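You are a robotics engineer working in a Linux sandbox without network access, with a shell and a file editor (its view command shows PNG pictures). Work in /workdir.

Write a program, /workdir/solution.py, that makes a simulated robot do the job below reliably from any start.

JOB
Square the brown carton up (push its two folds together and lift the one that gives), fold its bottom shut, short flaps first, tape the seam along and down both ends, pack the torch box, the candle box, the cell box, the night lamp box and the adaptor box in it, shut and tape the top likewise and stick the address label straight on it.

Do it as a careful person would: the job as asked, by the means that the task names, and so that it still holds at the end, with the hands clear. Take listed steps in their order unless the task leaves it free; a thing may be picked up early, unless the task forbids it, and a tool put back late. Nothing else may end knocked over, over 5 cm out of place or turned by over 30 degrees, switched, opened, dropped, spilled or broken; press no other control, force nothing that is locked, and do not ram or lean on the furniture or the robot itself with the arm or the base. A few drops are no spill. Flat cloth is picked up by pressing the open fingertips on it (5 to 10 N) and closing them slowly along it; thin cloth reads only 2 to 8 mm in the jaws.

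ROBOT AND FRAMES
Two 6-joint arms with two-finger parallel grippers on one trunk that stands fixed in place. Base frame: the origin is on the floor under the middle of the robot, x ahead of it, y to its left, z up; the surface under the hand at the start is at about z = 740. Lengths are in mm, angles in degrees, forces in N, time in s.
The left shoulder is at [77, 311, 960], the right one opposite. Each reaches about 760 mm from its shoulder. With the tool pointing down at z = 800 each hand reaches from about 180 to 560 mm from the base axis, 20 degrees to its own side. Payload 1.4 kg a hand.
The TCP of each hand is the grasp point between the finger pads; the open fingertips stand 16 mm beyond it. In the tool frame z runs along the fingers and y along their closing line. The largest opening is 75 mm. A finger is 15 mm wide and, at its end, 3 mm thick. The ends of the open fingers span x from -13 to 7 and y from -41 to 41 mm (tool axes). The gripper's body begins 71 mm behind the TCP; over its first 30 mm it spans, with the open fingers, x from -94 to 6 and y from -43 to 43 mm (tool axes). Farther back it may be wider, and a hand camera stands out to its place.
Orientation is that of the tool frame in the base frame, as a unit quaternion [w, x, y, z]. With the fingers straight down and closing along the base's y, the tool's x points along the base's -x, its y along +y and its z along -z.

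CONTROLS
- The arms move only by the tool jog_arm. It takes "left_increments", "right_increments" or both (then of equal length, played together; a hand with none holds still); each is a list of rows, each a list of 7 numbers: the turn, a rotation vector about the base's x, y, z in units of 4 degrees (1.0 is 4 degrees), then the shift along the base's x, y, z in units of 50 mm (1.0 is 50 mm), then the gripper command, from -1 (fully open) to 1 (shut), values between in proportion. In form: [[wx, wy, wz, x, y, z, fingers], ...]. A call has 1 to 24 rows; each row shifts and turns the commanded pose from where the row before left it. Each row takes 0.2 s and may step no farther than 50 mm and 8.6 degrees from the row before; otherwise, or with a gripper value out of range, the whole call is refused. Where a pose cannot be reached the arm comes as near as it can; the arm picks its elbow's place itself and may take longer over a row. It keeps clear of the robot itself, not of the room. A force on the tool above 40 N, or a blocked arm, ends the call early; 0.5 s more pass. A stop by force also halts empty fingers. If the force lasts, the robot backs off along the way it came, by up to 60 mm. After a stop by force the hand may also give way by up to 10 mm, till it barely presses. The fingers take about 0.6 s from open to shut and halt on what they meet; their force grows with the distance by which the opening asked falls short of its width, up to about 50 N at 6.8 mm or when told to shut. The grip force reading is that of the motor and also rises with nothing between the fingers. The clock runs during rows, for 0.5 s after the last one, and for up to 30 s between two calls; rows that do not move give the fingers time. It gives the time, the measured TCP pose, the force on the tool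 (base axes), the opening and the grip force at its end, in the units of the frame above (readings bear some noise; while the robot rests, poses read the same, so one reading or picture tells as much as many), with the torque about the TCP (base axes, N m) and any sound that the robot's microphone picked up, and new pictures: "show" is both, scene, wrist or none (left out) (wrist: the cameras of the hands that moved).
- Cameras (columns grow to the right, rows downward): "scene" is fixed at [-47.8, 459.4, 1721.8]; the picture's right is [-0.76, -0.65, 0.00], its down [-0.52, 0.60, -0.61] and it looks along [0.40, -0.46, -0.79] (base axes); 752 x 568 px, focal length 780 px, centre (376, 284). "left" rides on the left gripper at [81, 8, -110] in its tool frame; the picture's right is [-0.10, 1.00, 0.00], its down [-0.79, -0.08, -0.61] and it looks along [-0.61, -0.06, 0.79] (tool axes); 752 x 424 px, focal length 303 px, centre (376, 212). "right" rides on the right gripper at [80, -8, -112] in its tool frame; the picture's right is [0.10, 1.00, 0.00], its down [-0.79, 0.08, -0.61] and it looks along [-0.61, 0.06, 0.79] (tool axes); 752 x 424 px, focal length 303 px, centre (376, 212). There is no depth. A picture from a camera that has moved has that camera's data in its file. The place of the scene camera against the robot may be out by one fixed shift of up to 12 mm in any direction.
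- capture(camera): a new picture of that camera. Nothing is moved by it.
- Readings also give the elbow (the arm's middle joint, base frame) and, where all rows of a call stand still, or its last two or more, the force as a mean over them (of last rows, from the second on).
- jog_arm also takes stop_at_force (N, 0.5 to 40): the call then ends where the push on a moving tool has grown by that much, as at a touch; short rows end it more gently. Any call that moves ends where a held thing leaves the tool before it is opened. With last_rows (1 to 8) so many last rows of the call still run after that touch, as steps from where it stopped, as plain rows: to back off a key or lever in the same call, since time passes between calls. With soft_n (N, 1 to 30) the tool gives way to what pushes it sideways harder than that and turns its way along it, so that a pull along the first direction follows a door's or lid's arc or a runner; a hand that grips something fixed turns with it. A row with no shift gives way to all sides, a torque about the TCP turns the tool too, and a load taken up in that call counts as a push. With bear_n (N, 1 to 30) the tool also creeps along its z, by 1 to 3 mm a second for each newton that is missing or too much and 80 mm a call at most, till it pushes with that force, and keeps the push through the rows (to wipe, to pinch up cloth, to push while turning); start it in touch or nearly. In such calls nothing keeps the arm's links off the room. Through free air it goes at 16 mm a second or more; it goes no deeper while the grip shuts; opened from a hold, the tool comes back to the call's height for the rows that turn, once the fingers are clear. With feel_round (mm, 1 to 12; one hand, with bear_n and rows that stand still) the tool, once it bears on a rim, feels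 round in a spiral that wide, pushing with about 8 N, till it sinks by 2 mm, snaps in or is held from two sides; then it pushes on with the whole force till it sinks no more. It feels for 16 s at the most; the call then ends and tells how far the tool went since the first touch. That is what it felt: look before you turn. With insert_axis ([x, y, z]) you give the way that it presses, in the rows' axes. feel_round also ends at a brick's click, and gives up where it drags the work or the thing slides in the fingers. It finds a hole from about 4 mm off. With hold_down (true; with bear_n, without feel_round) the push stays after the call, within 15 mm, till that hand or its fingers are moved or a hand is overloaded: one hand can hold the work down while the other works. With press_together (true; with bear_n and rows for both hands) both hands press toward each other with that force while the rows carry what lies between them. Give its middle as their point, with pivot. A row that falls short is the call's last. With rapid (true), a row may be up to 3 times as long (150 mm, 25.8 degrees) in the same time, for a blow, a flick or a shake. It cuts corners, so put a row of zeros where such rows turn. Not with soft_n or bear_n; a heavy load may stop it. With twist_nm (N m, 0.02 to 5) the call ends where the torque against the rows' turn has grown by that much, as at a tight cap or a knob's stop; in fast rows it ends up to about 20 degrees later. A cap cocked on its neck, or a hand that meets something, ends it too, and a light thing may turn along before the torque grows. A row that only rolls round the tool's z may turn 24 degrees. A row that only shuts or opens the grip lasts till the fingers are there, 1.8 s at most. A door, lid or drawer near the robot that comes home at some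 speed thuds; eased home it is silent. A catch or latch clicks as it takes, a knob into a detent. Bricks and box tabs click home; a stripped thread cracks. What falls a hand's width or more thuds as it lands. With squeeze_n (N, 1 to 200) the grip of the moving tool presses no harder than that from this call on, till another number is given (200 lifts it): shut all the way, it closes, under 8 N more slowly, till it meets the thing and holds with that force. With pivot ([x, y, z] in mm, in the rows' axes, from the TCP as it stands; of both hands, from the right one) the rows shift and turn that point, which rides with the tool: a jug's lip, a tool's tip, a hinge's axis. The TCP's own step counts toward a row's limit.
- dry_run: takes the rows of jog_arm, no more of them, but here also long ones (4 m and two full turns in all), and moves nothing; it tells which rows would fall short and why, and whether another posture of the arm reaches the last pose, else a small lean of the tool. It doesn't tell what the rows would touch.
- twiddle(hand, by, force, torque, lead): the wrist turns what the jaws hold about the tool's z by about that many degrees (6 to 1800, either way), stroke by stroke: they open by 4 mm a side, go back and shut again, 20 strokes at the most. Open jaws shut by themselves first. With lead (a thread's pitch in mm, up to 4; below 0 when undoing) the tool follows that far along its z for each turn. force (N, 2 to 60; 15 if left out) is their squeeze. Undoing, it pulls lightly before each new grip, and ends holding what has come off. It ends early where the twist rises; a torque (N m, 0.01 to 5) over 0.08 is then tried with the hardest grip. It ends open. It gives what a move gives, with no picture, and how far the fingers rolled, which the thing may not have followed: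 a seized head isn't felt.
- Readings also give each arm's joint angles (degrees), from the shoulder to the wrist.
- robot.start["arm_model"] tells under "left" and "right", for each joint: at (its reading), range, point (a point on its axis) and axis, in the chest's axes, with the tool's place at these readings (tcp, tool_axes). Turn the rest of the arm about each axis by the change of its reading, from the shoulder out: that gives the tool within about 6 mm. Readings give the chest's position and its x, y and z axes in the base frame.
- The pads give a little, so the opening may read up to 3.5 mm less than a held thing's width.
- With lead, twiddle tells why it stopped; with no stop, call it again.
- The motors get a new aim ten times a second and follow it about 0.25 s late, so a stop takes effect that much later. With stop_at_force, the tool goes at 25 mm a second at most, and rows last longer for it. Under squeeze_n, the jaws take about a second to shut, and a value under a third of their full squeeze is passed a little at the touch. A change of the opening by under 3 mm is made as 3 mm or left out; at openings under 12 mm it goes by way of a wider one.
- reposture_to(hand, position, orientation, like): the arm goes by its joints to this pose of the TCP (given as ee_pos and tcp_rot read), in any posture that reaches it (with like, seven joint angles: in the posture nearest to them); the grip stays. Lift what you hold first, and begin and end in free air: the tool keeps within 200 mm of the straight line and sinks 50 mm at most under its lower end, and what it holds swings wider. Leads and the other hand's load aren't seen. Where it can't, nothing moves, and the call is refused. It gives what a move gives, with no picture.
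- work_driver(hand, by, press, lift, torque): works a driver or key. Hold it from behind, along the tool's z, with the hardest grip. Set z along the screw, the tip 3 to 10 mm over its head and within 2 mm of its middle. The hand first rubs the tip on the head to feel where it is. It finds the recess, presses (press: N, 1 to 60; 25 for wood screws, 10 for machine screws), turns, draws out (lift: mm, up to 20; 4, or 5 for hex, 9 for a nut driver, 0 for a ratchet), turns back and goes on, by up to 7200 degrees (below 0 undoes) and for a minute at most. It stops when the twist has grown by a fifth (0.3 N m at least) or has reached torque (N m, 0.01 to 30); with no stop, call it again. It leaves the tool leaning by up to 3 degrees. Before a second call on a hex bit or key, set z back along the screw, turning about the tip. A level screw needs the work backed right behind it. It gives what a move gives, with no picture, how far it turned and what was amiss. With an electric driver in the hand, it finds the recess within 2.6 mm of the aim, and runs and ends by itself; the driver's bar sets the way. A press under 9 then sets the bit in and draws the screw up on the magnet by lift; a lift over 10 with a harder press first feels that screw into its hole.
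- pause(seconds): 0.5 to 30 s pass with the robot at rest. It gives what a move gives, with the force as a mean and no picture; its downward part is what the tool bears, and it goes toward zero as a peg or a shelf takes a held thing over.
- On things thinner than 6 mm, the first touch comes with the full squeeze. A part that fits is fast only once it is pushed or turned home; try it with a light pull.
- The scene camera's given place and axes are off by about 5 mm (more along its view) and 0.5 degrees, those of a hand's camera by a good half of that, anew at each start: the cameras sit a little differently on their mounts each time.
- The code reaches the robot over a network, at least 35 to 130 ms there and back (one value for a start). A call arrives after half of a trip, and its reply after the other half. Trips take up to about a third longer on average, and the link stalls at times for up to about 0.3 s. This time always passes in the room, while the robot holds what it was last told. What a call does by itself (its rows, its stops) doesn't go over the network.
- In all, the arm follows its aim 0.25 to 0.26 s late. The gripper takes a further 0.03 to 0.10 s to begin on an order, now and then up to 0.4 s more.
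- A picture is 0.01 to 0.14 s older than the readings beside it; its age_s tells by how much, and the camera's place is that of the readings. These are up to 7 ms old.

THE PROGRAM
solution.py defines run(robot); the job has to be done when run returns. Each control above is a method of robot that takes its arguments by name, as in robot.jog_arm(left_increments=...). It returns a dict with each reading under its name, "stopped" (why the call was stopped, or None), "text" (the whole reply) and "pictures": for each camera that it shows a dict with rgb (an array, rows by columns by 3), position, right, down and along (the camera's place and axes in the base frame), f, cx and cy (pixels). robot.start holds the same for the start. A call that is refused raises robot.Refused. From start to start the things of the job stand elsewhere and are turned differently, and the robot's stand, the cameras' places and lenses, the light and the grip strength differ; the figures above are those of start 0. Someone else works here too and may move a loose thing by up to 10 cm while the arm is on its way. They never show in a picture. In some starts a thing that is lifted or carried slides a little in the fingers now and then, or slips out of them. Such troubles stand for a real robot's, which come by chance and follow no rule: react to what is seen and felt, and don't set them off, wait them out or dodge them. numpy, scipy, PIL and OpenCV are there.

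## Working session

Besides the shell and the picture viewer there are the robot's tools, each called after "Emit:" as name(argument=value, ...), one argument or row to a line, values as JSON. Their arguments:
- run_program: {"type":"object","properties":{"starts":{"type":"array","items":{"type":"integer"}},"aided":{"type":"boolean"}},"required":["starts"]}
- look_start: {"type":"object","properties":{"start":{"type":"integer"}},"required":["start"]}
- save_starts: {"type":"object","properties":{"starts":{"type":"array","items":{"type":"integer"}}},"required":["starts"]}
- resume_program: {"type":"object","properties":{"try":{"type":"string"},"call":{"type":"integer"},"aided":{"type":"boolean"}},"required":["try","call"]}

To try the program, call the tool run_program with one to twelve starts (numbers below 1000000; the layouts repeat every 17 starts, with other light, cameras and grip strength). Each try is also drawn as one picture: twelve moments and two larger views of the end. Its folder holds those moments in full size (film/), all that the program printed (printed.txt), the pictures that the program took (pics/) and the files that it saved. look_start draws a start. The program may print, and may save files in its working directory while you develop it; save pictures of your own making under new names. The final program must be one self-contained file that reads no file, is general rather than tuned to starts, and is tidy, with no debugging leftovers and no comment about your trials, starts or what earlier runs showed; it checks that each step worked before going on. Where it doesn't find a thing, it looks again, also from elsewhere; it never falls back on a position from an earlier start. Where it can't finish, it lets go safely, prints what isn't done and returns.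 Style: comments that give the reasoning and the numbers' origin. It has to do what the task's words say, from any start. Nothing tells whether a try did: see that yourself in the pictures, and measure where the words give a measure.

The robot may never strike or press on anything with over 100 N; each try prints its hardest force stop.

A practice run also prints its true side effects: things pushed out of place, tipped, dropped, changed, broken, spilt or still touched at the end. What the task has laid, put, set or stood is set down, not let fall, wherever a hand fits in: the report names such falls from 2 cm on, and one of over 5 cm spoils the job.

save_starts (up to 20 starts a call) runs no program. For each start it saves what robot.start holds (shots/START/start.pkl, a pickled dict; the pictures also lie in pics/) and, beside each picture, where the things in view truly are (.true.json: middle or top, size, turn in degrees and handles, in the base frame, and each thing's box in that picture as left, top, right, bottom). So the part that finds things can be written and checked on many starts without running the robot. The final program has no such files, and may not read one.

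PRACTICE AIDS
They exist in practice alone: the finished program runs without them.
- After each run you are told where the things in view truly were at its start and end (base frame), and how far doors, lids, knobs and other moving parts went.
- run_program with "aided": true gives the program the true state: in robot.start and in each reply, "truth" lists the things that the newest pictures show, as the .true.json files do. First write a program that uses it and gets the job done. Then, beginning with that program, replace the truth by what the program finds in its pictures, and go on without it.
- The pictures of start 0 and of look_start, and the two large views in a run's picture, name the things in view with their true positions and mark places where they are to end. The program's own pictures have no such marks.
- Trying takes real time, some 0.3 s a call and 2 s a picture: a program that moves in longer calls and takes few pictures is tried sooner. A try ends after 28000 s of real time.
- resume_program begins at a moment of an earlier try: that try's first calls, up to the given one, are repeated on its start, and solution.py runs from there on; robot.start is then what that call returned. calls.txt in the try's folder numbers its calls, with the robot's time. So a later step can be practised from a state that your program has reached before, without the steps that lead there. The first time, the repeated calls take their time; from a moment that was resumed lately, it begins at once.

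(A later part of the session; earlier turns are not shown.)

```bash
cd /workdir && cat src/f_vision.py src/g_watch.py
```

```text
# ---------------------------------------------------------------------------------------------
# Seeing. A thing is first found roughly by its colour; then its outline is laid on the edges in
# the pictures. The same fit measures the errors of the joints' readings and the cameras' mounts.
# ---------------------------------------------------------------------------------------------


def above(value, level, width):
    return 0.5 + 0.5 * np.tanh((value - level) / width)


# How likely a pixel has a colour, from log(red / green), log(green / blue) and log(brightness),
# each less that of the grey table, which takes out the light's and the camera's cast.
COLOURS = {
    "brown": lambda u, v, w: above(u, 0.17, 0.06) * above(v, 0.25, 0.1) * above(-u, -0.6, 0.1),
    "orange": lambda u, v, w: above(u, 0.5, 0.15) * above(v, 0.3, 0.2),
    "yellow": lambda u, v, w: above(v - 2 * np.abs(u - 0.04), 0.3, 0.08),
    "red": lambda u, v, w: above(u - v, 0.45, 0.2),
    "green": lambda u, v, w: above(-u, 0.12, 0.1) * above(v, 0.15, 0.1),
    "blue": lambda u, v, w: above(-u - v, 0.35, 0.2) * above(-v, 0.05, 0.08),
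    "white": lambda u, v, w: above(w, 0.35, 0.25) * above(-u - v, -0.45, 0.12),
    "grey": lambda u, v, w: above(-np.abs(u + v), -0.15, 0.05) * above(-np.abs(w), -0.45, 0.15),
    "black": lambda u, v, w: above(-w, 0.6, 0.35),
}
# How far a camera's mount may be out (shift, turn), and for a hand's camera also the base of its
# arm (shift, turn) and the readings of the six joints; after the robot's description.
MOUNT, BASE, JOINTS = slice(0, 6), slice(6, 12), slice(12, 18)
HAND_ERRORS = np.repeat([2.0, 0.3, 8.0, 0.6, 2.0, 2.5], 3)
CAMERA_ERRORS = {"left": HAND_ERRORS, "right": HAND_ERRORS, "scene": np.repeat([8, 0.5, 0, 0, 0, 0], 3)}
JITTER = np.repeat([0.8, 0.2], 3)       # what the play in the joints adds from picture to picture


def sample(image, pixels):
    flat = pixels.reshape(-1, pixels.shape[-2], 2).astype(np.float32)
    return cv2.remap(image, flat, None, cv2.INTER_LINEAR).reshape(pixels.shape[:-1] + image.shape[2:])


def depth_along(eye, rays, blocks):
    """How far each ray (of length 1) runs before it meets one of the blocks."""
    depth = np.full(rays.shape[:-1], np.inf)
    for pose, half in blocks:
        start, way = place(inverse(pose), eye), rays @ pose[:3, :3] + 1e-12
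        a, b = (-half - start) / way, (half - start) / way
        enter, leave = np.minimum(a, b).max(-1), np.maximum(a, b).min(-1)
        depth = np.where((enter < leave) & (enter > 0), np.minimum(depth, enter), depth)
    return depth


class Camera:
    def __init__(self, name):
        self.name = name
        self.errors = np.zeros(18)      # as in CAMERA_ERRORS
        self.grey = None                # the table's colour to this camera
        self.mount = None               # its pose on its hand


class View:
    """A picture, and how the arms stood when it was taken."""

    def __init__(self, camera, picture, arms):
        self.camera, self.focal, self.centre = camera, picture["f"], vec(picture["cx"], picture["cy"]) - 0.5
        self.mount = shift(picture["position"])
        self.mount[:3, :3] = np.transpose([picture[axis] for axis in ("right", "down", "along")])
        if camera.name in arms:
            self.mount = inverse(arms[camera.name].reading) @ self.mount
        self.arms = {hand: (arm.q - arm.offset, arm.width, arm) for hand, arm in arms.items()}
        # The 10 grey levels keep the grain in dark places from counting as colour.
        self.rgb = cv2.GaussianBlur(np.float32(picture["rgb"]), (0, 0), 0.8)
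        red, green, blue = cv2.split(np.log(self.rgb + 10))
        self.shades = cv2.merge([red - green, green - blue, (red + green + blue) / 3])
        self.maps = {}
        self.aim()

    def pose_with(self, errors):
        name = self.camera.name
        pose = self.mount @ twist(errors[MOUNT])
        if name in HANDS:
            pose = Linkage(name, errors[BASE]).tool_pose(self.arms[name][0] + errors[JOINTS]) @ pose
        return pose

    def aim(self):
        """Work out where the camera was, and which pixels the arms leave free."""
        self.pose = self.pose_with(self.camera.errors)
        self.free = np.ones(self.shades.shape[:2], np.float32)
        for hand, (q, width, arm) in self.arms.items():
            own = hand == self.camera.name
            balls = (move_balls(inverse(self.mount), hand_balls(width)[:-7]) if own
                     else move_balls(inverse(self.pose), arm.balls(q + arm.offset, width)))
            for x, y, z, radius in balls + (0, 0, 0, 3 if own else 18):
                if z > radius:
                    middle = np.int32(self.centre + vec(x, y) * self.focal / z)
                    cv2.circle(self.free, middle.tolist(), int(self.focal * radius / z), 0, -1)

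    def project(self, points, pose=None):
        local = place_all(inverse(self.pose if pose is None else pose), points)
        return self.centre + self.focal * local[..., :2] / np.maximum(local[..., 2:], 1)

    def table_shades(self):
        """The shades of the pixels that are neither coloured nor the robot's, on the table."""
        pixels = self.project(vec(*np.meshgrid(np.arange(330, 620, 8), np.arange(-480, 300, 8)), TABLE))
        shades = sample(self.shades, pixels)[sample(self.free, pixels) > 0.99]
        return shades[np.abs(shades[:, 0] + shades[:, 1]) < 0.35]

    def colour(self, name):
        if name not in self.maps:
            self.maps[name] = COLOURS[name](*cv2.split(self.shades - np.float32(self.camera.grey)))
        return self.maps[name]


def find(thing, views, reach, turn, allowed=lambda poses: 1):
    """The thing, moved over the table to where its colours show on it but not round it."""
    looks, middle, marks = thing.but(skin=thing.marks or thing.skin).looks(), origin(thing.pose), []
    for colour in dict(looks):
        blocks = [b for c, b in looks if c == colour]
        inside = fill(blocks, min(50, max(b[1].max() for b in blocks) / 3))[:, :3] - middle
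        centre, size, angle = cv2.minAreaRect(np.float32(corners(blocks) - middle)[:, :2].copy())
        frame = cv2.boxPoints((centre, np.add(size, 24), angle))
        ring = np.linspace(frame, np.roll(frame, 1, 0), 8, endpoint=False).reshape(-1, 2)
        beside = np.argmax(inside[:, 2] - 3 * norm(ring[:, None] - inside[:, :2]), 1)
        ring = vec(*ring.T, inside[beside, 2])      # as high as the thing is next to it
        inside = np.random.default_rng(0).permutation(inside)[:80]
        weights = np.r_[np.ones(len(inside)) / len(inside), -0.8 * np.ones(len(ring)) / len(ring)]
        maps = [cv2.blur(cv2.merge([view.colour(colour) * view.free, view.free]), (5, 5)) for view in views]
        marks.append((np.vstack([inside, ring]), weights, maps))

    def moves(rows):
        return shift(middle) @ shift(rows[..., 0], rows[..., 1], 0) @ rz(rows[..., 2])

    def merit(rows):
        total = 0
        for points, weights, maps in marks:
            points = place_all(moves(rows), points)
            sums = sum(sample(m, view.project(points)) for m, view in zip(maps, views))
            total = total + sums[..., 0] / (sums[..., 1] + 1) @ weights    # a mean over who sees it
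        return total * allowed(moves(rows) @ shift(-middle) @ thing.pose)

    most = np.r_[np.broadcast_to(reach, 2), turn]
    row, _ = search(merit, -most, most, int(300 + most[0] * most[1] / 50), 6)
    close = np.minimum(most, (40, 40, 90))
    row, _ = search(merit, row - close, row + close, 300, 9)
    return thing.but(pose=moves(row) @ shift(-middle) @ thing.pose)


class Outline:
    """Points on the outline of a thing in one view, and the edges that cross near each."""

    def __init__(self, thing, view, others, reach):
        self.view, eye, looks = view, origin(view.pose), thing.looks()
        rows = []       # (frame's number, point, tangent, outward) in that frame
        for number, (_, (pose, half)) in enumerate(looks):
            seen_from = place(inverse(pose), eye)
            for along, a, b, i, j in [(k, (k + 1) % 3, (k + 2) % 3, i, j)
                                      for k in range(3) for i in (-1, 1) for j in (-1, 1)]:
                # An edge is on the outline where just one of its two faces is turned to the camera.
                if half[along] > 5 and (i * seen_from[a] > half[a]) != (j * seen_from[b] > half[b]):
                    tangent, outward = np.eye(3)[along], i * np.eye(3)[a] + j * np.eye(3)[b]
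                    for t in np.linspace(3 - half[along], half[along] - 3, int(2 + half[along] ** 0.6)):
                        rows.append(np.r_[number, outward * half + t * tangent, tangent, outward])
        for middle, radius in thing.rims:
            if place(inverse(thing.pose), eye)[2] > middle[2] + 20:
                for turned in rz(np.linspace(0, 360, int(6 + radius / 2), endpoint=False)):
                    rows.append(np.r_[-1, middle + radius * turned[:3, 0], turned[:3, 1], turned[:3, 0]])
        rows = np.reshape(rows, (-1, 10))
        self.numbers, self.local = rows[:, 0].astype(int), rows[:, 1:4]
        frames, points = self.frames(thing)[self.numbers], self.points(self.frames(thing))
        across = unit(np.cross(points - eye, rotate(frames, rows[:, 4:7])))
        across *= np.sign((across * rotate(frames, rows[:, 7:])).sum(-1))[:, None]

        def behind(step, blocks):
            return depth_along(eye, unit(points + step * across - eye), blocks) - norm(points - eye)

        # An edge in front of the thing itself counts if it stands well off it, and off the outline.
        close, wide = (behind(step, [b for _, b in looks]) for step in (0.7, 7))
        outer = np.isinf(close) & (self.numbers >= 0)
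        inner = (close > 12) & (wide > 12) & np.isfinite(wide) | (self.numbers < 0)
        pixels = view.project(points)
        tangents = unit(view.project(points + rotate(frames, rows[:, 4:7])) - pixels)
        normals = tangents[:, ::-1] * (1, -1)
        normals *= np.sign(((view.project(points + across) - pixels) * normals).sum(-1))[:, None]
        keep = (outer & np.isinf(wide) | inner & ~outer) & (behind(1, others) > -3)
        keep &= sample(view.free, pixels[:, None] + normals[:, None] * [[-4], [4]]).min(-1) > 0.99
        self.numbers, self.local, self.pixels, self.normals = (
            a[keep] for a in (self.numbers, self.local, pixels, normals))
        if keep.any():
            self.scan(tangents[keep], outer[keep], np.array([c for c, _ in looks])[self.numbers],
                      int(3 + reach * view.focal / norm(points - eye).mean()), min(0.4, 2 / reach))

    def scan(self, tangents, outer, colours, reach, stray):
        """Across each point: where the picture changes most (`at`, in pixels) and how clearly.

        An edge where the thing's colour does not end counts by `stray` only."""
        steps = np.arange(-reach - 3, reach + 4)
        line = self.pixels[:, None] + self.normals[:, None] * steps[:, None]
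        shades, rgb = (sum(sample(image, line + t * tangents[:, None]) for t in (-2, 0, 2)) / 3
                       for image in (self.view.shades, self.view.rgb))
        change = norm(rgb[:, 2:] - rgb[:, :-2])
        before, here, after = change[:, 1:-3], change[:, 2:-2], change[:, 3:-1]
        self.at = steps[3:-3] + 0.5 * (after - before) / np.maximum(2 * here - before - after, 1e-6)
        # Brightness counts for less than colour, since shadows change it too.
        contrast = norm((shades[:, 4:-2] - shades[:, 2:-4]) * (1, 1, 0.4))
        free = sample(self.view.free, line) > 0.99
        self.clear = (here >= before) * (here > after) * free[:, :-6] * free[:, 6:] / (1 + 0.01 / (contrast**2 + 1e-9))
        for colour in set(colours[outer]):
            has = sample(self.view.colour(colour), line)
            right = outer & (colours == colour)
            self.clear[right] *= (stray + 1.2 * has[:, :-6] * (1 - has[:, 6:]))[right]

    @staticmethod
    def frames(thing):
        return np.array([pose for _, (pose, _) in thing.looks()] + [thing.pose])

    def points(self, frames):
        return place(frames[self.numbers], self.local)

    def offsets(self, frames, pose):
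        """By how many pixels the points move outward, with the thing and the camera placed so."""
        return ((self.view.project(self.points(frames), pose) - self.pixels) * self.normals).sum(-1)

    def match(self, offsets, blur):
        """The edge that each point is drawn to, and how surely (0 to 1) there is one."""
        pull = self.clear * np.exp(-0.5 * np.minimum(((self.at - offsets[:, None]) / blur) ** 2, 50))
        total = pull.sum(-1) + 1e-9
        return (pull * self.at).sum(-1) / total, total / (total + 0.15)


def fit_once(things, freedoms, views, others, reach, calibrate):
    """Move the things' outlines onto the edges within `reach` mm of them.

    The unknowns, each in units of how far it may be out, are the things' freedoms, a jitter for
    each view and, to calibrate, the cameras' errors. The outlines are linear in them."""
    cameras = list(dict.fromkeys(v.camera for v in views)) if calibrate else []
    ends = np.cumsum([0] + [len(f) for f in freedoms] + [6] * len(views) + [18] * len(cameras))
    columns = {id(key): slice(a, b) for key, a, b in zip(things + views + cameras, ends, ends[1:])}
    tiny, outlines, expected = 0.01, [], np.zeros(ends[-1])
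    for camera in cameras:
        expected[columns[id(camera)]] = -camera.errors / np.maximum(CAMERA_ERRORS[camera.name], 1e-9)
    for thing, freedom in zip(things, freedoms):
        frames = Outline.frames(thing)
        nudged = [Outline.frames(thing.varied(by)) if by.any() else frames for by in tiny * np.diag(freedom)]
        hiding = list(others) + [b for t in things if t is not thing for b in t.blocks()]
        for view in views:
            line = Outline(thing, view, hiding, reach)
            if len(line.pixels) < 5:
                continue
            line.thing, line.slopes = thing, np.zeros((ends[-1], len(line.pixels)))
            line.slopes[columns[id(thing)]] = [line.offsets(f, view.pose) / tiny for f in nudged]
            line.slopes[columns[id(view)]] = [line.offsets(frames, view.pose @ twist(by)) / tiny
                                              for by in tiny * np.diag(JITTER)]
            if calibrate:
                line.slopes[columns[id(view.camera)]] = [
                    line.offsets(frames, view.pose_with(view.camera.errors + by)) / tiny
                    for by in tiny * np.diag(CAMERA_ERRORS[view.camera.name])]
            outlines.append(line)
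    unknowns = np.zeros(ends[-1])
    for share in np.linspace(1, 0, 14):
        normal, right = np.eye(ends[-1]), expected.copy()
        for line in outlines:
            widest = line.at.shape[1] / 4
            blur = max(1.0, widest / 5) ** (1 - share) * widest ** share
            edge, sure = line.match(unknowns @ line.slopes, blur)
            normal += (line.slopes * sure) @ line.slopes.T / (1 + blur) ** 2
            right += (line.slopes * sure) @ edge / (1 + blur) ** 2
        unknowns = np.linalg.solve(normal, right)
    for camera in cameras:
        camera.errors = camera.errors + unknowns[columns[id(camera)]] * CAMERA_ERRORS[camera.name]
    for view in views if calibrate else ():
        view.aim()
    for view in views: view.jitter = unknowns[columns[id(view)]] * JITTER  # DEBUG
    fit_once.lines = [(l, unknowns @ l.slopes) for l in outlines]  # DEBUG
    doubts, fitted = np.sqrt(np.diag(inverse(normal))), []
    for thing, freedom in zip(things, freedoms):
        hits = [line.match(unknowns @ line.slopes, 1.2)[1] > 0.4 for line in outlines if line.thing is thing]
        fitted.append(thing.varied(unknowns[columns[id(thing)]] * freedom))
        fitted[-1].proof = np.concatenate(hits + [[False] * 5]).mean()  # the share of it that showed
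        fitted[-1].doubt = doubts[columns[id(thing)]] * freedom
    return fitted


def fit(things, freedoms, views, others=(), reaches=(14, 4), calibrate=False):
    for reach in reaches:
        things = fit_once(things, freedoms, views, others, reach, calibrate)
    return things


# ---------------------------------------------------------------------------------------------
# Keeping track of things. All are found once; each is measured again just before it is touched.
# ---------------------------------------------------------------------------------------------

# Joint angles from which a hand sees the table. Each joint varies widely, so its error shows.
SURVEY = ((-10, 0, 75, 75, 100, -65), (10, 15, 60, 70, 85, -95), (60, -15, 120, 65, 130, -90),
          (65, 15, 85, 70, 120, -100), (65, 0, 100, 70, 145, 0), (45, 10, 70, 75, 80, 75),
          (65, 20, 75, 55, 105, 105), (0, 20, 95, 45, 30, 100), (-20, -5, 105, 55, 25, 90))
REST = (-15, -10, 90, 70, 90, 0)        # high up and to the side
# Until the table has been seen, the arms keep above all that could stand on it or beside it.
UNSEEN = [block((500, 0, 790), (700, 1600, 120)), block((760, 0, 880), (400, 1600, 280)),
          block((500, 720, 830), (700, 400, 200)), block((500, -780, 850), (700, 400, 300))]
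SLIDES = vec(50, 50, 0, 0, 0, 20)       # how a thing on the table may differ from what is expected
PROVEN = 0.62                           # a wrongly placed outline meets edges along half of it at most


def carton_freedom(corner=6.0, flaps=6.0, tilt=0.7):
    return np.r_[50, 50, 2 * tilt, tilt, tilt, 20, corner, np.broadcast_to(flaps, 4), [4 * tilt] * 4]


FLAT = carton_freedom(0, 0, 0)


class Watcher(Planner):
    """A planner that learns from pictures where the things are."""

    def __init__(self, robot):
        super().__init__(robot)
        self.cameras = {name: Camera(name) for name in CAMERA_ERRORS}

    def view(self, name):
        view = View(self.cameras[name], self.robot.capture(camera=name)["pictures"][name], self.arm)
        self.cameras[name].mount = view.mount
        return view

    def rest(self, *hands):
        for hand in hands:
            if np.abs(self.arm[hand].q - REST).max() > 5:
                self.travel(hand, self.arm[hand].tool_pose(REST))

    def table_margin(self, points):
        """How far all of the points lie inside the table's edges."""
        local = place_all(inverse(self.things["table"].pose), points)
        return (TABLE_SIZE / 2 - np.abs(local))[..., :2].min((-1, -2))

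    def tour(self):
        self.things = {"unseen": Thing(np.eye(4), UNSEEN)}
        self.rest(*HANDS)
        views = []
        for hand in HANDS:
            for q in SURVEY:
                self.travel(hand, self.arm[hand].tool_pose(q), opening=0)
                views.append(self.view(hand))
            self.rest(hand)
        return views + [self.view("scene")]

    def calibrate(self, names, views, reaches):
        """Measure these things together with the errors of the arms and cameras."""
        things = fit([self.things[name] for name in names], [FLAT] + [SLIDES] * (len(names) - 1),
                     views, self.blocks("table", *names), reaches, calibrate=True)
        self.things.update(zip(names, things))
        for hand, arm in self.arm.items():
            errors = self.cameras[hand].errors
            arm.base, arm.offset = Linkage(hand, errors[BASE]).base, errors[JOINTS]

    def survey(self):
        """Find everything. The flat carton, large and of known size, serves as a calibration chart."""
        views = self.tour()
        for camera in self.cameras.values():
            camera.grey = np.median(np.vstack([v.table_shades() for v in views if v.camera is camera]), 0)
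        flat = Carton(np.eye(4)).lying(shift(400, 0, TABLE), 2.0)
        self.things = {"carton": find(flat, views, (220, 300), 60)}
        self.calibrate(["carton"], views, (60, 25, 8, 4))
        # The table stands in front of the robot's deck, and the carton lies on it.
        carton = origin(self.things["carton"].pose)
        table = find(table_at(shift(630, 0, TABLE)), views, (150, 320), 6,
                     lambda poses: (np.abs(origin(poses) - carton) < TABLE_SIZE / 2 - 100)[:, :2].all(-1))
        self.things["table"], = fit([table], [SLIDES], views, BODY)
        table = self.things["table"].pose @ shift(0, 0, -TABLE)
        wanted = {"gun": gun_at(table @ shift(0, 0, GUN_LEVEL)),
                  "feeder": feeder_at(table @ shift(0, 0, LABEL_LEVEL)),
                  "board": board_at(table @ shift(0, 0, BOARD_LEVEL))}
        wanted.update({name: box_at(name, table @ shift(0, 0, TABLE + size[2] / 2))
                       for name, size in BOXES.items()})
        for name, thing in wanted.items():
            self.things[name] = self.locate(name, [thing], views, SLIDES, TABLE_SIZE[:2] / 2,
                                            90 if name in BOXES else 45)
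        self.calibrate(["carton"] + [name for name in ("gun", "feeder", *BOXES)
                                     if self.things[name].proof > PROVEN], views, (6, 4))
        missing = [name for name, thing in self.things.items() if thing.proof < 0.5 and name != "table"]
        if missing:
            raise Trouble("not found: " + ", ".join(missing))

    def locate(self, name, guesses, views, freedom, reach, turn):
        """The best fitting of the guesses, taken as they are or moved to where their colour shows."""
        others, found, tried = self.blocks(name, "table"), [], []

        def untried(poses):
            return gaps(vec(*origin(poses).T, 0), others + tried) > 10

        if np.max(reach) < 200:
            found = [fit([guess], [freedom], views, others, (20, 7, 4))[0] for guess in guesses]
        for enough in (0.85, 0.75, PROVEN, PROVEN):
            if max([thing.proof for thing in found], default=0) < enough:
                rough = [find(guess, views, reach, turn, untried) for guess in guesses]
                tried += [block(origin(thing.pose), (30, 30, 30)) for thing in rough]
                found += [fit([thing], [freedom], views, others, (30, 10, 4))[0] for thing in rough]
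        return max(found, key=lambda thing: thing.proof)

    def in_sight(self, hand, tools, opening, points, blocks):
        """The share of the points that the hand's camera would see from each of the tool poses."""
        mount = self.cameras[hand].mount
        eyes = origin(tools @ mount)[..., None, :]
        rays, distances = unit(points - eyes), norm(points - eyes)
        local = rays @ (tools @ mount)[..., :3, :3]
        seen = (np.abs(local[..., :2]) < local[..., 2:] * (1.1, 0.62)).all(-1)    # the picture's edges
        seen &= depth_along(eyes, rays, blocks) > distances
        other = sparse(self.balls(OTHER[hand])) + (0, 0, 0, 15)
        for balls in (move_balls(tools, hand_balls(opening)[:-7] + (0, 0, 0, 4)), other):
            centres = balls[..., :3] - eyes
            along = rays @ np.swapaxes(centres, -1, -2)
            aside = (norm(centres) ** 2 - balls[..., 3] ** 2)[..., None, :] - along**2
            seen &= ~((aside < 0) & (along > 0) & (along < distances[..., None])).any(-1)
        return seen.mean(-1)

    def face(self, hand, points, hiding, distance, elsewhere=False):
        """Take a hand to where its camera sees the points, from about that far."""
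        arm, blocks, middle = self.arm[hand], self.blocks(), points.mean(0)
        mount = self.cameras[hand].mount
        bearing, eye = atan2(*(middle - origin(arm.base))[1::-1]), origin(arm.pose @ mount)

        def tools(rows):
            swing, lean, roll, across, down, far = np.moveaxis(rows, -1, 0)
            target = place(mount, unit(vec(across, down, 1)) * far[..., None] * distance)
            return shift(middle) @ rz(bearing + swing) @ ry(-lean) @ DOWN @ rz(roll) @ shift(-target)

        def risk(rows):
            poses = tools(rows)
            cost = (1 - self.in_sight(hand, poses, FULL_OPENING, points, hiding)) ** 2
            cost += 0.3 * (rows[:, 5] - 1) ** 2 + 0.03 * norm(arm.joints(poses)[0] - arm.q) / 60
            cost += elsewhere * np.exp(-norm(origin(poses @ mount) - eye) / 80)
            return 0.3 * cost + self.risk({hand: poses}, FULL_OPENING, blocks, margin=15)

        row = choose(risk, (-70, -10, -100, -0.6, -0.5, 0.7), (70, 70, 100, 0.6, 0.1, 1.4), "look", 200, 4)
        self.travel(hand, tools(row), opening=FULL_OPENING)

    def glance(self, name, cameras, freedom=SLIDES, guesses=(), reach=130, turn=45):
        """Measure a thing from where the cameras are now. False if it doesn't show well enough."""
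        views = [self.view(camera) for camera in cameras]
        thing = self.locate(name, [self.things[name], *guesses], views, freedom, reach, turn)
        good = thing.proof > PROVEN and thing.doubt[:2].max() < 3
        judge(self, name, thing)  # DEBUG
        if good:
            self.things[name] = thing
        return good

    def hover(self, hand, name, pose_for, opening=FULL_OPENING):
        """Go to a pose next to a thing, and make sure that nobody has moved it meanwhile."""
        before = self.things[name]
        self.travel(hand, pose_for(before), opening=opening)
        if not self.glance(name, [hand, "scene"]):
            raise Trouble("the %s is not where it was" % name)
        if norm(corners(self.things[name].blocks()) - corners(before.blocks())).max() > 15:
            raise Trouble("the %s has been moved" % name)

    def check_hold(self, hand, cameras):
        """Measure how the held thing sits in the fingers, where it may have slid."""
        arm, views = self.arm[hand], [self.view(camera) for camera in cameras]
        thing, = fit([arm.held.but(pose=arm.pose @ arm.held.pose)], [np.repeat([5, 4], 3)], views,
                     self.blocks("table"), (20, 8, 4))
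        log("  held", arm.holds, origin(inverse(arm.pose @ arm.held.pose) @ thing.pose), rotation_vector(inverse(arm.pose @ arm.held.pose) @ thing.pose), "%.2f" % thing.proof); judge(self, arm.holds, thing)  # DEBUG
        if thing.proof > PROVEN:
            arm.held.pose = inverse(arm.pose) @ thing.pose

    def look(self, name, hands, freedom=SLIDES, guesses=()):
        """Go and measure a thing. If it isn't where it should be, look from elsewhere and wider."""
        thing, hiding = self.things[name], self.blocks(name, "table")
        points = np.random.default_rng(0).permutation(corners(thing.blocks()))[:24]
        distance = 150 + 0.6 * norm(np.ptp(points, axis=0))
        for again in range(4):
            for hand in hands:
                self.face(hand, points, hiding, distance + 50 * again, elsewhere=again > 0)
            if self.glance(name, (*hands, "scene"), freedom, guesses, 130 + 60 * again**2, 45 + 45 * again):
                return self.things[name]
        raise Trouble("the %s can't be found" % name)
```

```bash
cd /workdir && cat src/h_carton.py
```

```text
# ---------------------------------------------------------------------------------------------
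# Squaring the carton up. It lies flat on one long wall. Folds in line only jam when pushed
# together, so the left hand pins the lower layer while the right pushes the other fold toward it
# and lifts it. A row is the left hand's (lean, tilt, place) and the right's (lean, pitch, place).
# ---------------------------------------------------------------------------------------------

LEDGE = -(DEPTH / 2 + FLAP)     # where the lower long flap ends, 4 mm beyond the short one on it
CAGE = 42.0                     # the opening at which the fingers lie on both sides of a fold
WALL_STOP = 135.0               # creases spring back by a third, so from here to square
SQUARING_BOUNDS = (20, -35, -10, 22, -10, -35), (45, 15, 35, 36, 45, 35)


def pin(bed, row, ahead, height):
    attitude = bed @ ry(-row[..., 0]) @ rx(row[..., 1]) @ rz(-90) @ DOWN
    return touching(attitude, place(bed, vec(LEDGE + ahead, row[..., 2], height)), DOWNWARD)


def cage(bed, row, angle, out=0):
    """The lower fingertip lies on the rising wall, the upper one on the wall that it lifts."""
    lean, pitch, along = np.moveaxis(row[..., 3:6], -1, 0)
    drop, steep = CAGE * sin(lean), max(angle, 55)
    point = vec(along, -LENGTH / 2 - (WIDTH + out) * cos(angle) + drop * cos(steep) / sin(steep),
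                np.maximum(0, 2 * CARD + (WIDTH + out) * sin(angle) - drop))
    spot = vec(10 * np.tanh(pitch / 5) - 3, -CAGE / 2, TIP)
    return bed @ shift(point) @ rx(lean) @ ry(-pitch) @ DOWN @ shift(-spot), spot


def crowding(bot, balls, scale=4):
    """The risk for a carton that takes up these balls. A box may be nudged; the rest may not."""
    boxes = [b for name in BOXES if name in bot.things for b in bot.things[name].blocks()]
    return (nearness(gaps(balls, bot.blocks("carton", *BOXES) + BODY).min(-1), scale)
            + 0.4 * nearness(gaps(balls, boxes).min(-1), 2.5 * scale))


def squaring_risk(bot, bed, rows):
    others, openings = bot.blocks("carton"), {"left": 0, "right": CAGE}
    total = 0.02 * (((rows[:, :6] - (25, 0, 10, 34, 0, 0)) / (15, 30, 30, 8, 30, 30)) ** 2).sum(-1)
    for angle, out in ((2, 26), (45, 0), (90, 0), (WALL_STOP, 0)):
        tools = {"right": cage(bed, rows, angle, out)[0]}
        if angle <= 90:
            tools["left"] = pin(bed, rows, -out / 2, 0)[0]
        walls = bot.things["carton"].lying(np.eye(4), angle).blocks()
        total = total + bot.risk(tools, openings, others, [(bed @ p, half) for p, half in walls], alone=angle > 90)
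        total = total + 0.5 * crowding(bot, move_balls(bed, vec(*corners(walls).T, 0)))
    # Afterwards a hand has to get at the flaps, between them and the robot's deck.
    return total + nearness(place(bed, (LEDGE, 0, 0))[..., 0] - 215, 15)


def slide_carton(bot, goal):
    """Draw the flat carton over the table with the fingertips pressed on its middle."""
    carton, others = bot.things["carton"], bot.blocks("carton")
    bed = carton.bed()

    def touch(row, share):
        frame = between(bed, goal, share) @ shift(row[..., 0], -WIDTH / 2, 3 * CARD)
        return touching(frame @ rz(row[..., 1]) @ ry(-row[..., 2]) @ DOWN, origin(frame), DOWNWARD, FULL_OPENING)

    def risk(hand, rows):
        return (sum(bot.risk({hand: touch(rows, share)[0]}, FULL_OPENING, others, alone=True) for share in (0, 1))
                + 0.05 * ((rows / (50, 200, 20)) ** 2).sum(-1))

    bounds = (-40, -90, 0), (80, 90, 35)
    hand = min(HANDS, key=lambda h: least(partial(risk, h), *bounds)[0])
    row = choose(partial(risk, hand), *bounds, "slide the carton")
    bot.rest(OTHER[hand])
    bot.travel(hand, raised(30) @ touch(row, 0)[0], opening=FULL_OPENING)
    for share, force in ((0, 0), (0, 6), (0.5, 6), (1, 6), (1, 0)):
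        drag = unit(origin(goal) - origin(bed)) * force * 0.4 * (share > 0)     # card on the table
        bot.move({hand: touch(row, share)[0]}, {hand: (drag + DOWNWARD * force, touch(row, 0)[1])})
    bot.move({hand: raised(40) @ touch(row, 1)[0]}, speed=150)
    bot.things["carton"] = carton.lying(goal, carton.corner)


def plan_squaring(bot):
    """The hands' row for the carton where it lies, after sliding it if they have no room there."""
    low, high = SQUARING_BOUNDS
    for bearable in (0.7, 1.2, 2):
        carton = bot.look("carton", HANDS, carton_freedom(3, 0, 0))
        bed = carton.bed()
        value, row = least(partial(squaring_risk, bot, bed), low, high)
        log("  squaring here %.2f" % value, row)  # DEBUG
        if value < bearable:
            return row
        rim = fill(carton.lying(np.eye(4), 2).blocks(), 60)

        def beds(rows):
            return bed @ shift(rows[..., 6], rows[..., 7], 0) @ rz(rows[..., 8])

        def risk(rows):
            return (squaring_risk(bot, beds(rows), rows) + 0.05 * norm(rows[:, 6:] / (60, 60, 15))
                    + 0.5 * crowding(bot, move_balls(beds(rows), rim)))

        if carton.corner < 12:
            slide_carton(bot, beds(choose(risk, low + (-140, -140, -25), high + (140, 140, 25), "square up")))
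    return choose(partial(squaring_risk, bot, bot.look("carton", HANDS, FLAT).bed()), low, high, "square up")


def square_up(bot, attempt):
    row = plan_squaring(bot)
    carton, right = bot.things["carton"], bot.arm["right"]
    bed, start = carton.bed(), carton.corner
    bot.rest("right")
    # The fingertips slide in above the lower layer until the upper one stops them, then go down.
    height = 6.5 + (0, -2.5, 2.5, -1, 4)[attempt]
    bot.travel("left", pin(bed, row, -12, 35)[0], opening=0)
    bot.travel("right", raised(45) @ cage(bed, row, start, 28)[0], opening=CAGE)
    bot.settle({"left": pin(bed, row, -9, height)[0], "right": raised(6) @ cage(bed, row, start, 26)[0]}, 1.0)
    bot.move({"left": [pin(bed, row, 4, height)[0], pin(bed, row, 8, 0)[0]],
              "right": [raised(-2) @ cage(bed, row, start, 26)[0]] * 2}, speed=20)
    bot.press("left", pin(bed, row, 8, CARD), 13, speed=30)
    log("  pin", place(inverse(bed) @ bot.arm["left"].pose, pin(bed, row, 8, CARD)[1]))  # DEBUG
    bot.move({"right": raised(-2) @ cage(bed, row, start)[0]}, speed=50)
    for angle in [a for a in (10, 20, 32, 45, 60, 75, 90, 105, 120, WALL_STOP) if a > start]:
        if angle == 105:
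            bot.move({"left": [pin(bed, row, -8, 15)[0], bed @ shift(-25, 60, 60) @ inverse(bed) @ bot.arm["left"].pose]})
        pose, spot = cage(bed, row, angle)
        # 3 N along the arc bend the creases; 6 N down the wall keep the fold between the fingers.
        bot.move({"right": pose}, {"right": (rotate(bed @ rx(-angle), (0, 6, 3)), spot)}, speed=50)
        astray = rotate(inverse(bed @ rx(-angle)), place(right.pose, spot) - place(pose, spot))
        log("  ", angle, astray); angle in (20, 60, 120) and peek(bot)  # DEBUG
        if angle >= 45 and astray[1] > 16:
            bot.things["carton"] = carton.lying(bed, max(start, angle / 4))
            raise Trouble("the fold did not give")
    bot.wait(5)
    bot.move({"right": [cage(bed, row, angle, 8)[0] for angle in (120, 105, 90, 78)] + [cage(bed, row, 75, 55)[0]]})
    bot.things["carton"] = carton.lying(bed, 86)
    if bot.look("carton", HANDS, carton_freedom(10), [carton.lying(bed, a) for a in (4, 30, 60)]).corner < 70:
        raise Trouble("the carton did not stay square")


# ---------------------------------------------------------------------------------------------
# Moving and turning the squared carton.
# ---------------------------------------------------------------------------------------------


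def grounded(carton, pose):
    """The pose, raised or lowered until the carton just touches the table."""
    return raised(TABLE - corners(carton.but(pose=pose).blocks())[..., 2].min(-1)) @ pose


def carry_carton(bot, level, goals):
    """Pinch one of the flaps at this end and set the carton down at one of the goals."""
    carton, others = bot.things["carton"], bot.blocks("carton")
    shape = carton.but(pose=np.eye(4))
    rim = fill(shape.blocks(), 110)

    def way(goal, row, share):
        lift = row[..., 3] * min(1, 8 * share, 8 - 8 * share)
        return raised(lift) @ grounded(carton, between(carton.pose, goal, share))

    def pinch(side, row, out=0):
        return (shape.flap(side, level) @ shift(CARD / 2, row[..., 0], FLAP - 12) @ rx(row[..., 1])
                @ rz(90 + 180 * np.round(row[..., 2])) @ raised(out) @ DOWN)

    def risk(hand, side, goal, rows):
        total = 0.02 * ((rows / (100, 60, 100, 50)) ** 2).sum(-1)
        for share, out in ((0, 55), (0, 0), (0.25, 0), (0.5, 0), (0.75, 0), (1, 0), (1, 45)):
            at = carton.but(pose=way(goal, rows, share))
            total = total + 0.5 * bot.risk({hand: at.pose @ pinch(side, rows, out)}, 40 * (share in (0, 1)),
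                                           others + at.blocks([(side, level)]), [at.panel(side, level)], alone=True)
            if 0 < share < 1:
                total = total + crowding(bot, move_balls(at.pose, rim))
        return total

    bounds = (-55, -70, 0, 14), (55, 70, 1, 100)
    options = [(hand, side, goal) for hand in HANDS for side in range(4) for goal in goals
               if origin(carton.flap(side, level))[2] > TABLE + 40]
    hand, side, goal = min(options, key=lambda option: least(partial(risk, *option), *bounds, 60, 2)[0])
    row = choose(partial(risk, hand, side, goal), *bounds, "carry the carton")
    log("  by", hand, side)  # DEBUG
    bot.rest(OTHER[hand])
    bot.travel(hand, carton.pose @ pinch(side, row, 55), opening=45)
    bot.settle({hand: carton.pose @ pinch(side, row)}, 3)
    if bot.fingers(hand, 0) < 0.5:
        raise Trouble("the flap was missed")
    try:
        bot.move({hand: [way(goal, row, share) @ pinch(side, row) for share in np.arange(1, 8) / 8]}, speed=120)
        bot.move({hand: raised(8) @ way(goal, row, 1) @ pinch(side, row)}, learn=0.9)
        bot.move({hand: raised(-2) @ way(goal, row, 1) @ pinch(side, row)}, speed=40)
    finally:
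        carton.pose = grounded(carton, bot.arm[hand].pose @ inverse(pinch(side, row)))
    bot.fingers(hand, 36)
    carton.pose = grounded(carton, goal)
    bot.move({hand: carton.pose @ pinch(side, row, 50)}, speed=150)


def tip_over(bot):
    """Lay the carton on its far wall. A finger of each hand presses on a long wall; between these
    two points the carton swings as they lift its near end over the far one."""
    carton, others = bot.things["carton"], bot.blocks("carton")
    start, foot = carton.pose, shift(LENGTH / 2, 0, LEDGE)

    def way(angle, lift=0):
        return raised(lift) @ start @ shift(-TIP_BACK * min(angle / 65, 1), 0, 0) @ foot @ ry(angle) @ inverse(foot)

    def touch(hand, row, angle, lift=0, out=0):
        side, flipped = -MIRROR[hand], np.round(row[..., 3])
        spot = vec(0, side * (1 - 2 * flipped) * FULL_OPENING / 2, TIP)     # the outer finger's pad
        attitude = (shift(-origin(start)) @ start @ ry(row[..., 0] + row[..., 2] * angle / 90)
                    @ rx(-side * row[..., 1]) @ rz(180 * flipped) @ DOWN)
        point = place(way(angle, lift), (20 - LENGTH / 2, side * (WIDTH / 2 + CARD + out), 15))
        return shift(point) @ attitude @ shift(-spot), spot

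    def risk(rows):
        total = 0.1 * ((rows[:, [1, 5]] / 30) ** 2 + (rows[:, [2, 6]] / 90 - 1) ** 2).mean(-1)
        for angle in (0, 45, 90):
            tools = {hand: touch(hand, r, angle, 0, 12)[0] for hand, r in zip(HANDS, np.split(rows, 2, -1))}
            total = total + 0.5 * bot.risk(tools, FULL_OPENING, others + carton.but(pose=way(angle)).blocks())
        return total

    rows = choose(risk, (-80, 10, 0, 0) * 2, (0, 45, 90, 1) * 2, "turn the carton over", 900, 14)
    rows = dict(zip(HANDS, np.split(rows, 2)))

    def poses(*steps):
        return {hand: [touch(hand, row, *step)[0] for step in steps] for hand, row in rows.items()}

    bot.rest("right")
    for hand, (pose,) in poses((0, 30, 20)).items():
        bot.travel(hand, pose, opening=FULL_OPENING)
    bot.settle({hand: pose for hand, (pose,) in poses((0, 0, 10)).items()}, 2.5)
    # The pads bear the carton's 1.1 N at a squeeze of 4 N; under more the soft wrists buckle.
    for steps, borne, speed in (([(0, 0)], 0, 40), ([(10, 0), (20, 0)], 0.3, 40),
                                ([(35, 5), (50, 10), (65, 10)], 0.5, 80), ([(75, 0), (90, -3)], 0, 50)):
        bot.move(poses(*steps), {hand: (rotate(start, (0, 4 * MIRROR[hand], borne)), touch(hand, row, 0)[1])
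                                 for hand, row in rows.items()}, speed)
    bot.move(poses((90, 0, 15), (90, 50, 25)))
    bot.things["carton"] = carton.but(pose=way(90))
    if bot.look("carton", HANDS, carton_freedom(3, 2), [carton]).pose[2, 2] > 0.5:
        raise Trouble("the carton did not tip over")


def turn_over(bot, attempt):
    if bot.look("carton", HANDS, carton_freedom(3, 2)).pose[2, 2] > 0.5:
        tip_over(bot)
    carton = bot.things["carton"]
    upright = Carton(np.eye(4), 180 - carton.corner)
    upright.flaps[LOWER] = 90
    if carton.pose[2, 2] > -0.5:
        carry_carton(bot, LOWER, [work_place(bot, upright) @ ry(180)])
    bot.things["carton"] = upright.but(pose=carton.pose @ ry(180))
    bot.look("carton", HANDS, carton_freedom(3))


def stand_up(bot, attempt):
    """Stand the tube, bottom up, where the tape gun can be run over it."""
    if attempt:
        bot.look("carton", HANDS, carton_freedom())
    goal = work_place(bot, bot.things["carton"].but(pose=np.eye(4)))
    carry_carton(bot, UPPER, [goal, goal @ rz(180)])
    carton = bot.look("carton", HANDS, carton_freedom())
    if carton.pose[0, 0] < 0:       # the tube is the same after half a turn
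        carton.pose, carton.flaps = carton.pose @ rz(180), np.roll(carton.flaps, 2, 1)


# ---------------------------------------------------------------------------------------------
# Folding flaps. A crease that is held for some seconds keeps 0.6 of its bend. A long flap jams
# on a short one that stands up by more than a few degrees.
# ---------------------------------------------------------------------------------------------

KEPT, OVERFOLD, SHUT = 0.58, 150.0, 89.0


class Pusher:
    """Shut fingertips that fold one flap to the angle `last`. A row is the hand's lean at first
    and at last, its tilt at first and at last, its roll and its place along the flap."""

    def __init__(self, hand, carton, side, last, row):
        self.hand, self.carton, self.side, self.last, self.row = hand, carton, side, last, row
        self.first, self.force = carton.flaps[UPPER, side], 4.0

    def flap(self, angle):
        return self.carton.flap(self.side, UPPER, angle)

    def touch(self, angle, out=0):
        row, flap, share = self.row, self.flap(angle), max(angle, 0) / self.last
        lean, tilt = (row[..., i] + (row[..., i + 1] - row[..., i]) * share for i in (0, 2))
        attitude = self.carton.wall(self.side) @ ry(lean) @ rx(tilt) @ rz(row[..., 4]) @ DOWN
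        # Near the flap's edge the push is light; later the tips keep further from slipping off it.
        lever = np.interp(angle, (0, 25, 70, 150), (64, 63, 54, 48))
        return touching(attitude, place(flap, vec(CARD + out, row[..., 5], lever)), -flap[:3, 0])


def plan_pushers(bot, carton, sides, lasts, places=(0, 0), further=lambda pushers: 0):
    """A pusher for each hand, for two opposite flaps."""
    others, folding = bot.blocks("carton"), [(side, UPPER) for side in sides]
    shanks = np.vstack([FINGER[14:], FINGER[14:] * (1, -1, 1, 1)])

    def pushers(rows):
        return [Pusher(hand, carton, *job) for hand, *job in zip(HANDS, sides, lasts, np.split(rows, 2, -1))]

    def risk(rows):
        both = pushers(rows)
        total = further(both) + 0.01 * ((rows[:, [2, 3, 8, 9]] / 30) ** 2).sum(-1)
        for share, out in ((0, 20), (0.35, 0), (0.65, 0), (1, 0)):
            angles = np.clip(share * max(lasts), [p.first for p in both], lasts)
            now = carton.folded(sides, angles)
            tools = {p.hand: p.touch(angle, out)[0] for p, angle in zip(both, angles)}
            total = total + bot.risk(tools, 0, others + now.blocks(folding), [now.panel(*f) for f in folding])
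            for p in both:      # only the very tips are to touch
                total = total + nearness(-tools[p.hand][..., :3, 2] @ now.flap(p.side)[:3, 0] - 0.1, 0.05)
                total = total + nearness(gaps(move_balls(tools[p.hand], shanks), [now.panel(p.side, UPPER)]).min(-1), 2)
        return total

    low, high = ([value for at in places for value in (*bounds, at + play)]
                 for bounds, play in (((25, -25, -40, -40, -180), -3), ((60, 45, 40, 40, 180), 3)))
    return pushers(choose(risk, low, high, "fold the flaps", 900, 14))


def meet_flaps(bot, pushers):
    for p in pushers:
        bot.travel(p.hand, p.touch(p.first, 25)[0], opening=0)
    bot.settle({p.hand: p.touch(p.first, 3)[0] for p in pushers}, 2.5)


def push_flaps(bot, pushers, angles, weight=2.0):
    """Fold in steps, pushing harder where a flap trails. While the push is still level, a little
    `weight` on the flaps keeps the light carton from sliding."""
    for angle in [a for a in angles if a > min(p.first for p in pushers)]:
        touches = {p.hand: p.touch(angle) for p in pushers}
        down = np.interp(angle, (20, 50), (weight, 0))
        bot.move({hand: pose for hand, (pose, _) in touches.items()},
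                 {p.hand: (rotate(p.flap(angle), (-p.force, 0, -down)), touches[p.hand][1]) for p in pushers}, 60)
        for p in pushers:
            pose, spot = touches[p.hand]
            behind = rotate(inverse(p.flap(angle)), place(bot.arm[p.hand].pose, spot) - place(pose, spot))
            p.force = np.clip(p.force + 0.3 * behind[0], 2, 10)     # a hand gives by 0.3 N a mm
            bot.things["carton"].flaps[UPPER, p.side] = angle
            p.behind = behind  # DEBUG
        log("   ", angle, *[a for p in pushers for a in (p.hand[0], p.behind.round(), p.force)])  # DEBUG
    peek(bot)  # DEBUG


def leave_flaps(bot, pushers, rest):
    """Let the flaps spring back against the fingertips, and lift these off."""
    bot.move({p.hand: [p.touch((p.last + rest) / 2, 3)[0], p.touch(rest, 3)[0], raised(35) @ p.touch(rest, 15)[0]]
              for p in pushers}, speed=100)
    bot.things["carton"].flaps[UPPER, [p.side for p in pushers]] = rest


def fold_bottom(bot, attempt):
    """Each pair of flaps is folded from both sides at once, so that the pushes cancel."""
    carton = bot.look("carton", HANDS, carton_freedom(flaps=15)) if attempt else bot.things["carton"]
    for sides, angles, enough in (((NEAR, FAR), (6, 20, 40, 60, 80, 100, 120, 135, OVERFOLD + 3 * attempt), 80),
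                                  ((LEFT, RIGHT), (4, 12, 25, 40, 55, 70, 82, SHUT), 38)):
        if carton.flaps[UPPER, list(sides)].min() < enough:
            pushers = plan_pushers(bot, carton, sides, [angles[-1]] * 2)
            bot.rest("right")
            meet_flaps(bot, pushers)
            push_flaps(bot, pushers, angles + angles[-1:])
            bot.wait(7 + 5 * attempt)
            leave_flaps(bot, pushers, KEPT * angles[-1])
            carton = bot.look("carton", HANDS, carton_freedom(flaps=15), [carton.folded(sides, 0.7 * enough)])
            if carton.flaps[UPPER, list(sides)].min() < enough:
                raise Trouble("a bottom flap sprang open again")


def fold_top(bot, attempt):
    """The boxes lie under the far flap, so it can't be creased hard enough to stay down. The right
    hand holds it until the left long flap lies on it. 25 N on a flap also hold the carton still."""
    carton = bot.look("carton", HANDS, carton_freedom(3, 15))
    long = plan_pushers(bot, carton.folded((NEAR, FAR), 90), (LEFT, RIGHT), (SHUT, SHUT), (-12, 10))

    def holding(short):
        held = {"right": short[1].touch(98)[0]}
        return sum(bot.risk({"left": long[0].touch(angle, out)[0], **held}, 0, [])
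                   + bot.risk(held, 0, [carton.folded([LEFT], angle).panel(LEFT, UPPER)], alone=True)
                   for angle, out in ((0, 25), (60, 0), (SHUT, 0))) / 2

    short = plan_pushers(bot, carton, (NEAR, FAR), (OVERFOLD, 98), (20, -20), holding)
    bot.rest("right")
    meet_flaps(bot, short)
    push_flaps(bot, short, (6, 20, 40, 60, 80, 96), 1)
    for force in (12, 25):
        bot.press("right", short[1].touch(100), force)
    push_flaps(bot, short[:1], (112, 128, 140, OVERFOLD))
    bot.wait(6)
    leave_flaps(bot, short[:1], KEPT * OVERFOLD)
    meet_flaps(bot, long[:1])
    push_flaps(bot, long[:1], (4, 12, 25, 38, 50, 62, 75, 86), 0.5)
    for force in (11, 22):
        bot.press("left", long[0].touch(90), force)
    leave_flaps(bot, short[1:], 86)
    meet_flaps(bot, long[1:])
    push_flaps(bot, long[1:], (4, 12, 25, 38, 50, 62, 75, SHUT), 0.5)
    bot.wait(6)
    leave_flaps(bot, long, KEPT * SHUT)
    if bot.look("carton", HANDS, carton_freedom(3, 15)).flaps[UPPER].min() < 38:
        raise Trouble("a top flap sprang open again")
```

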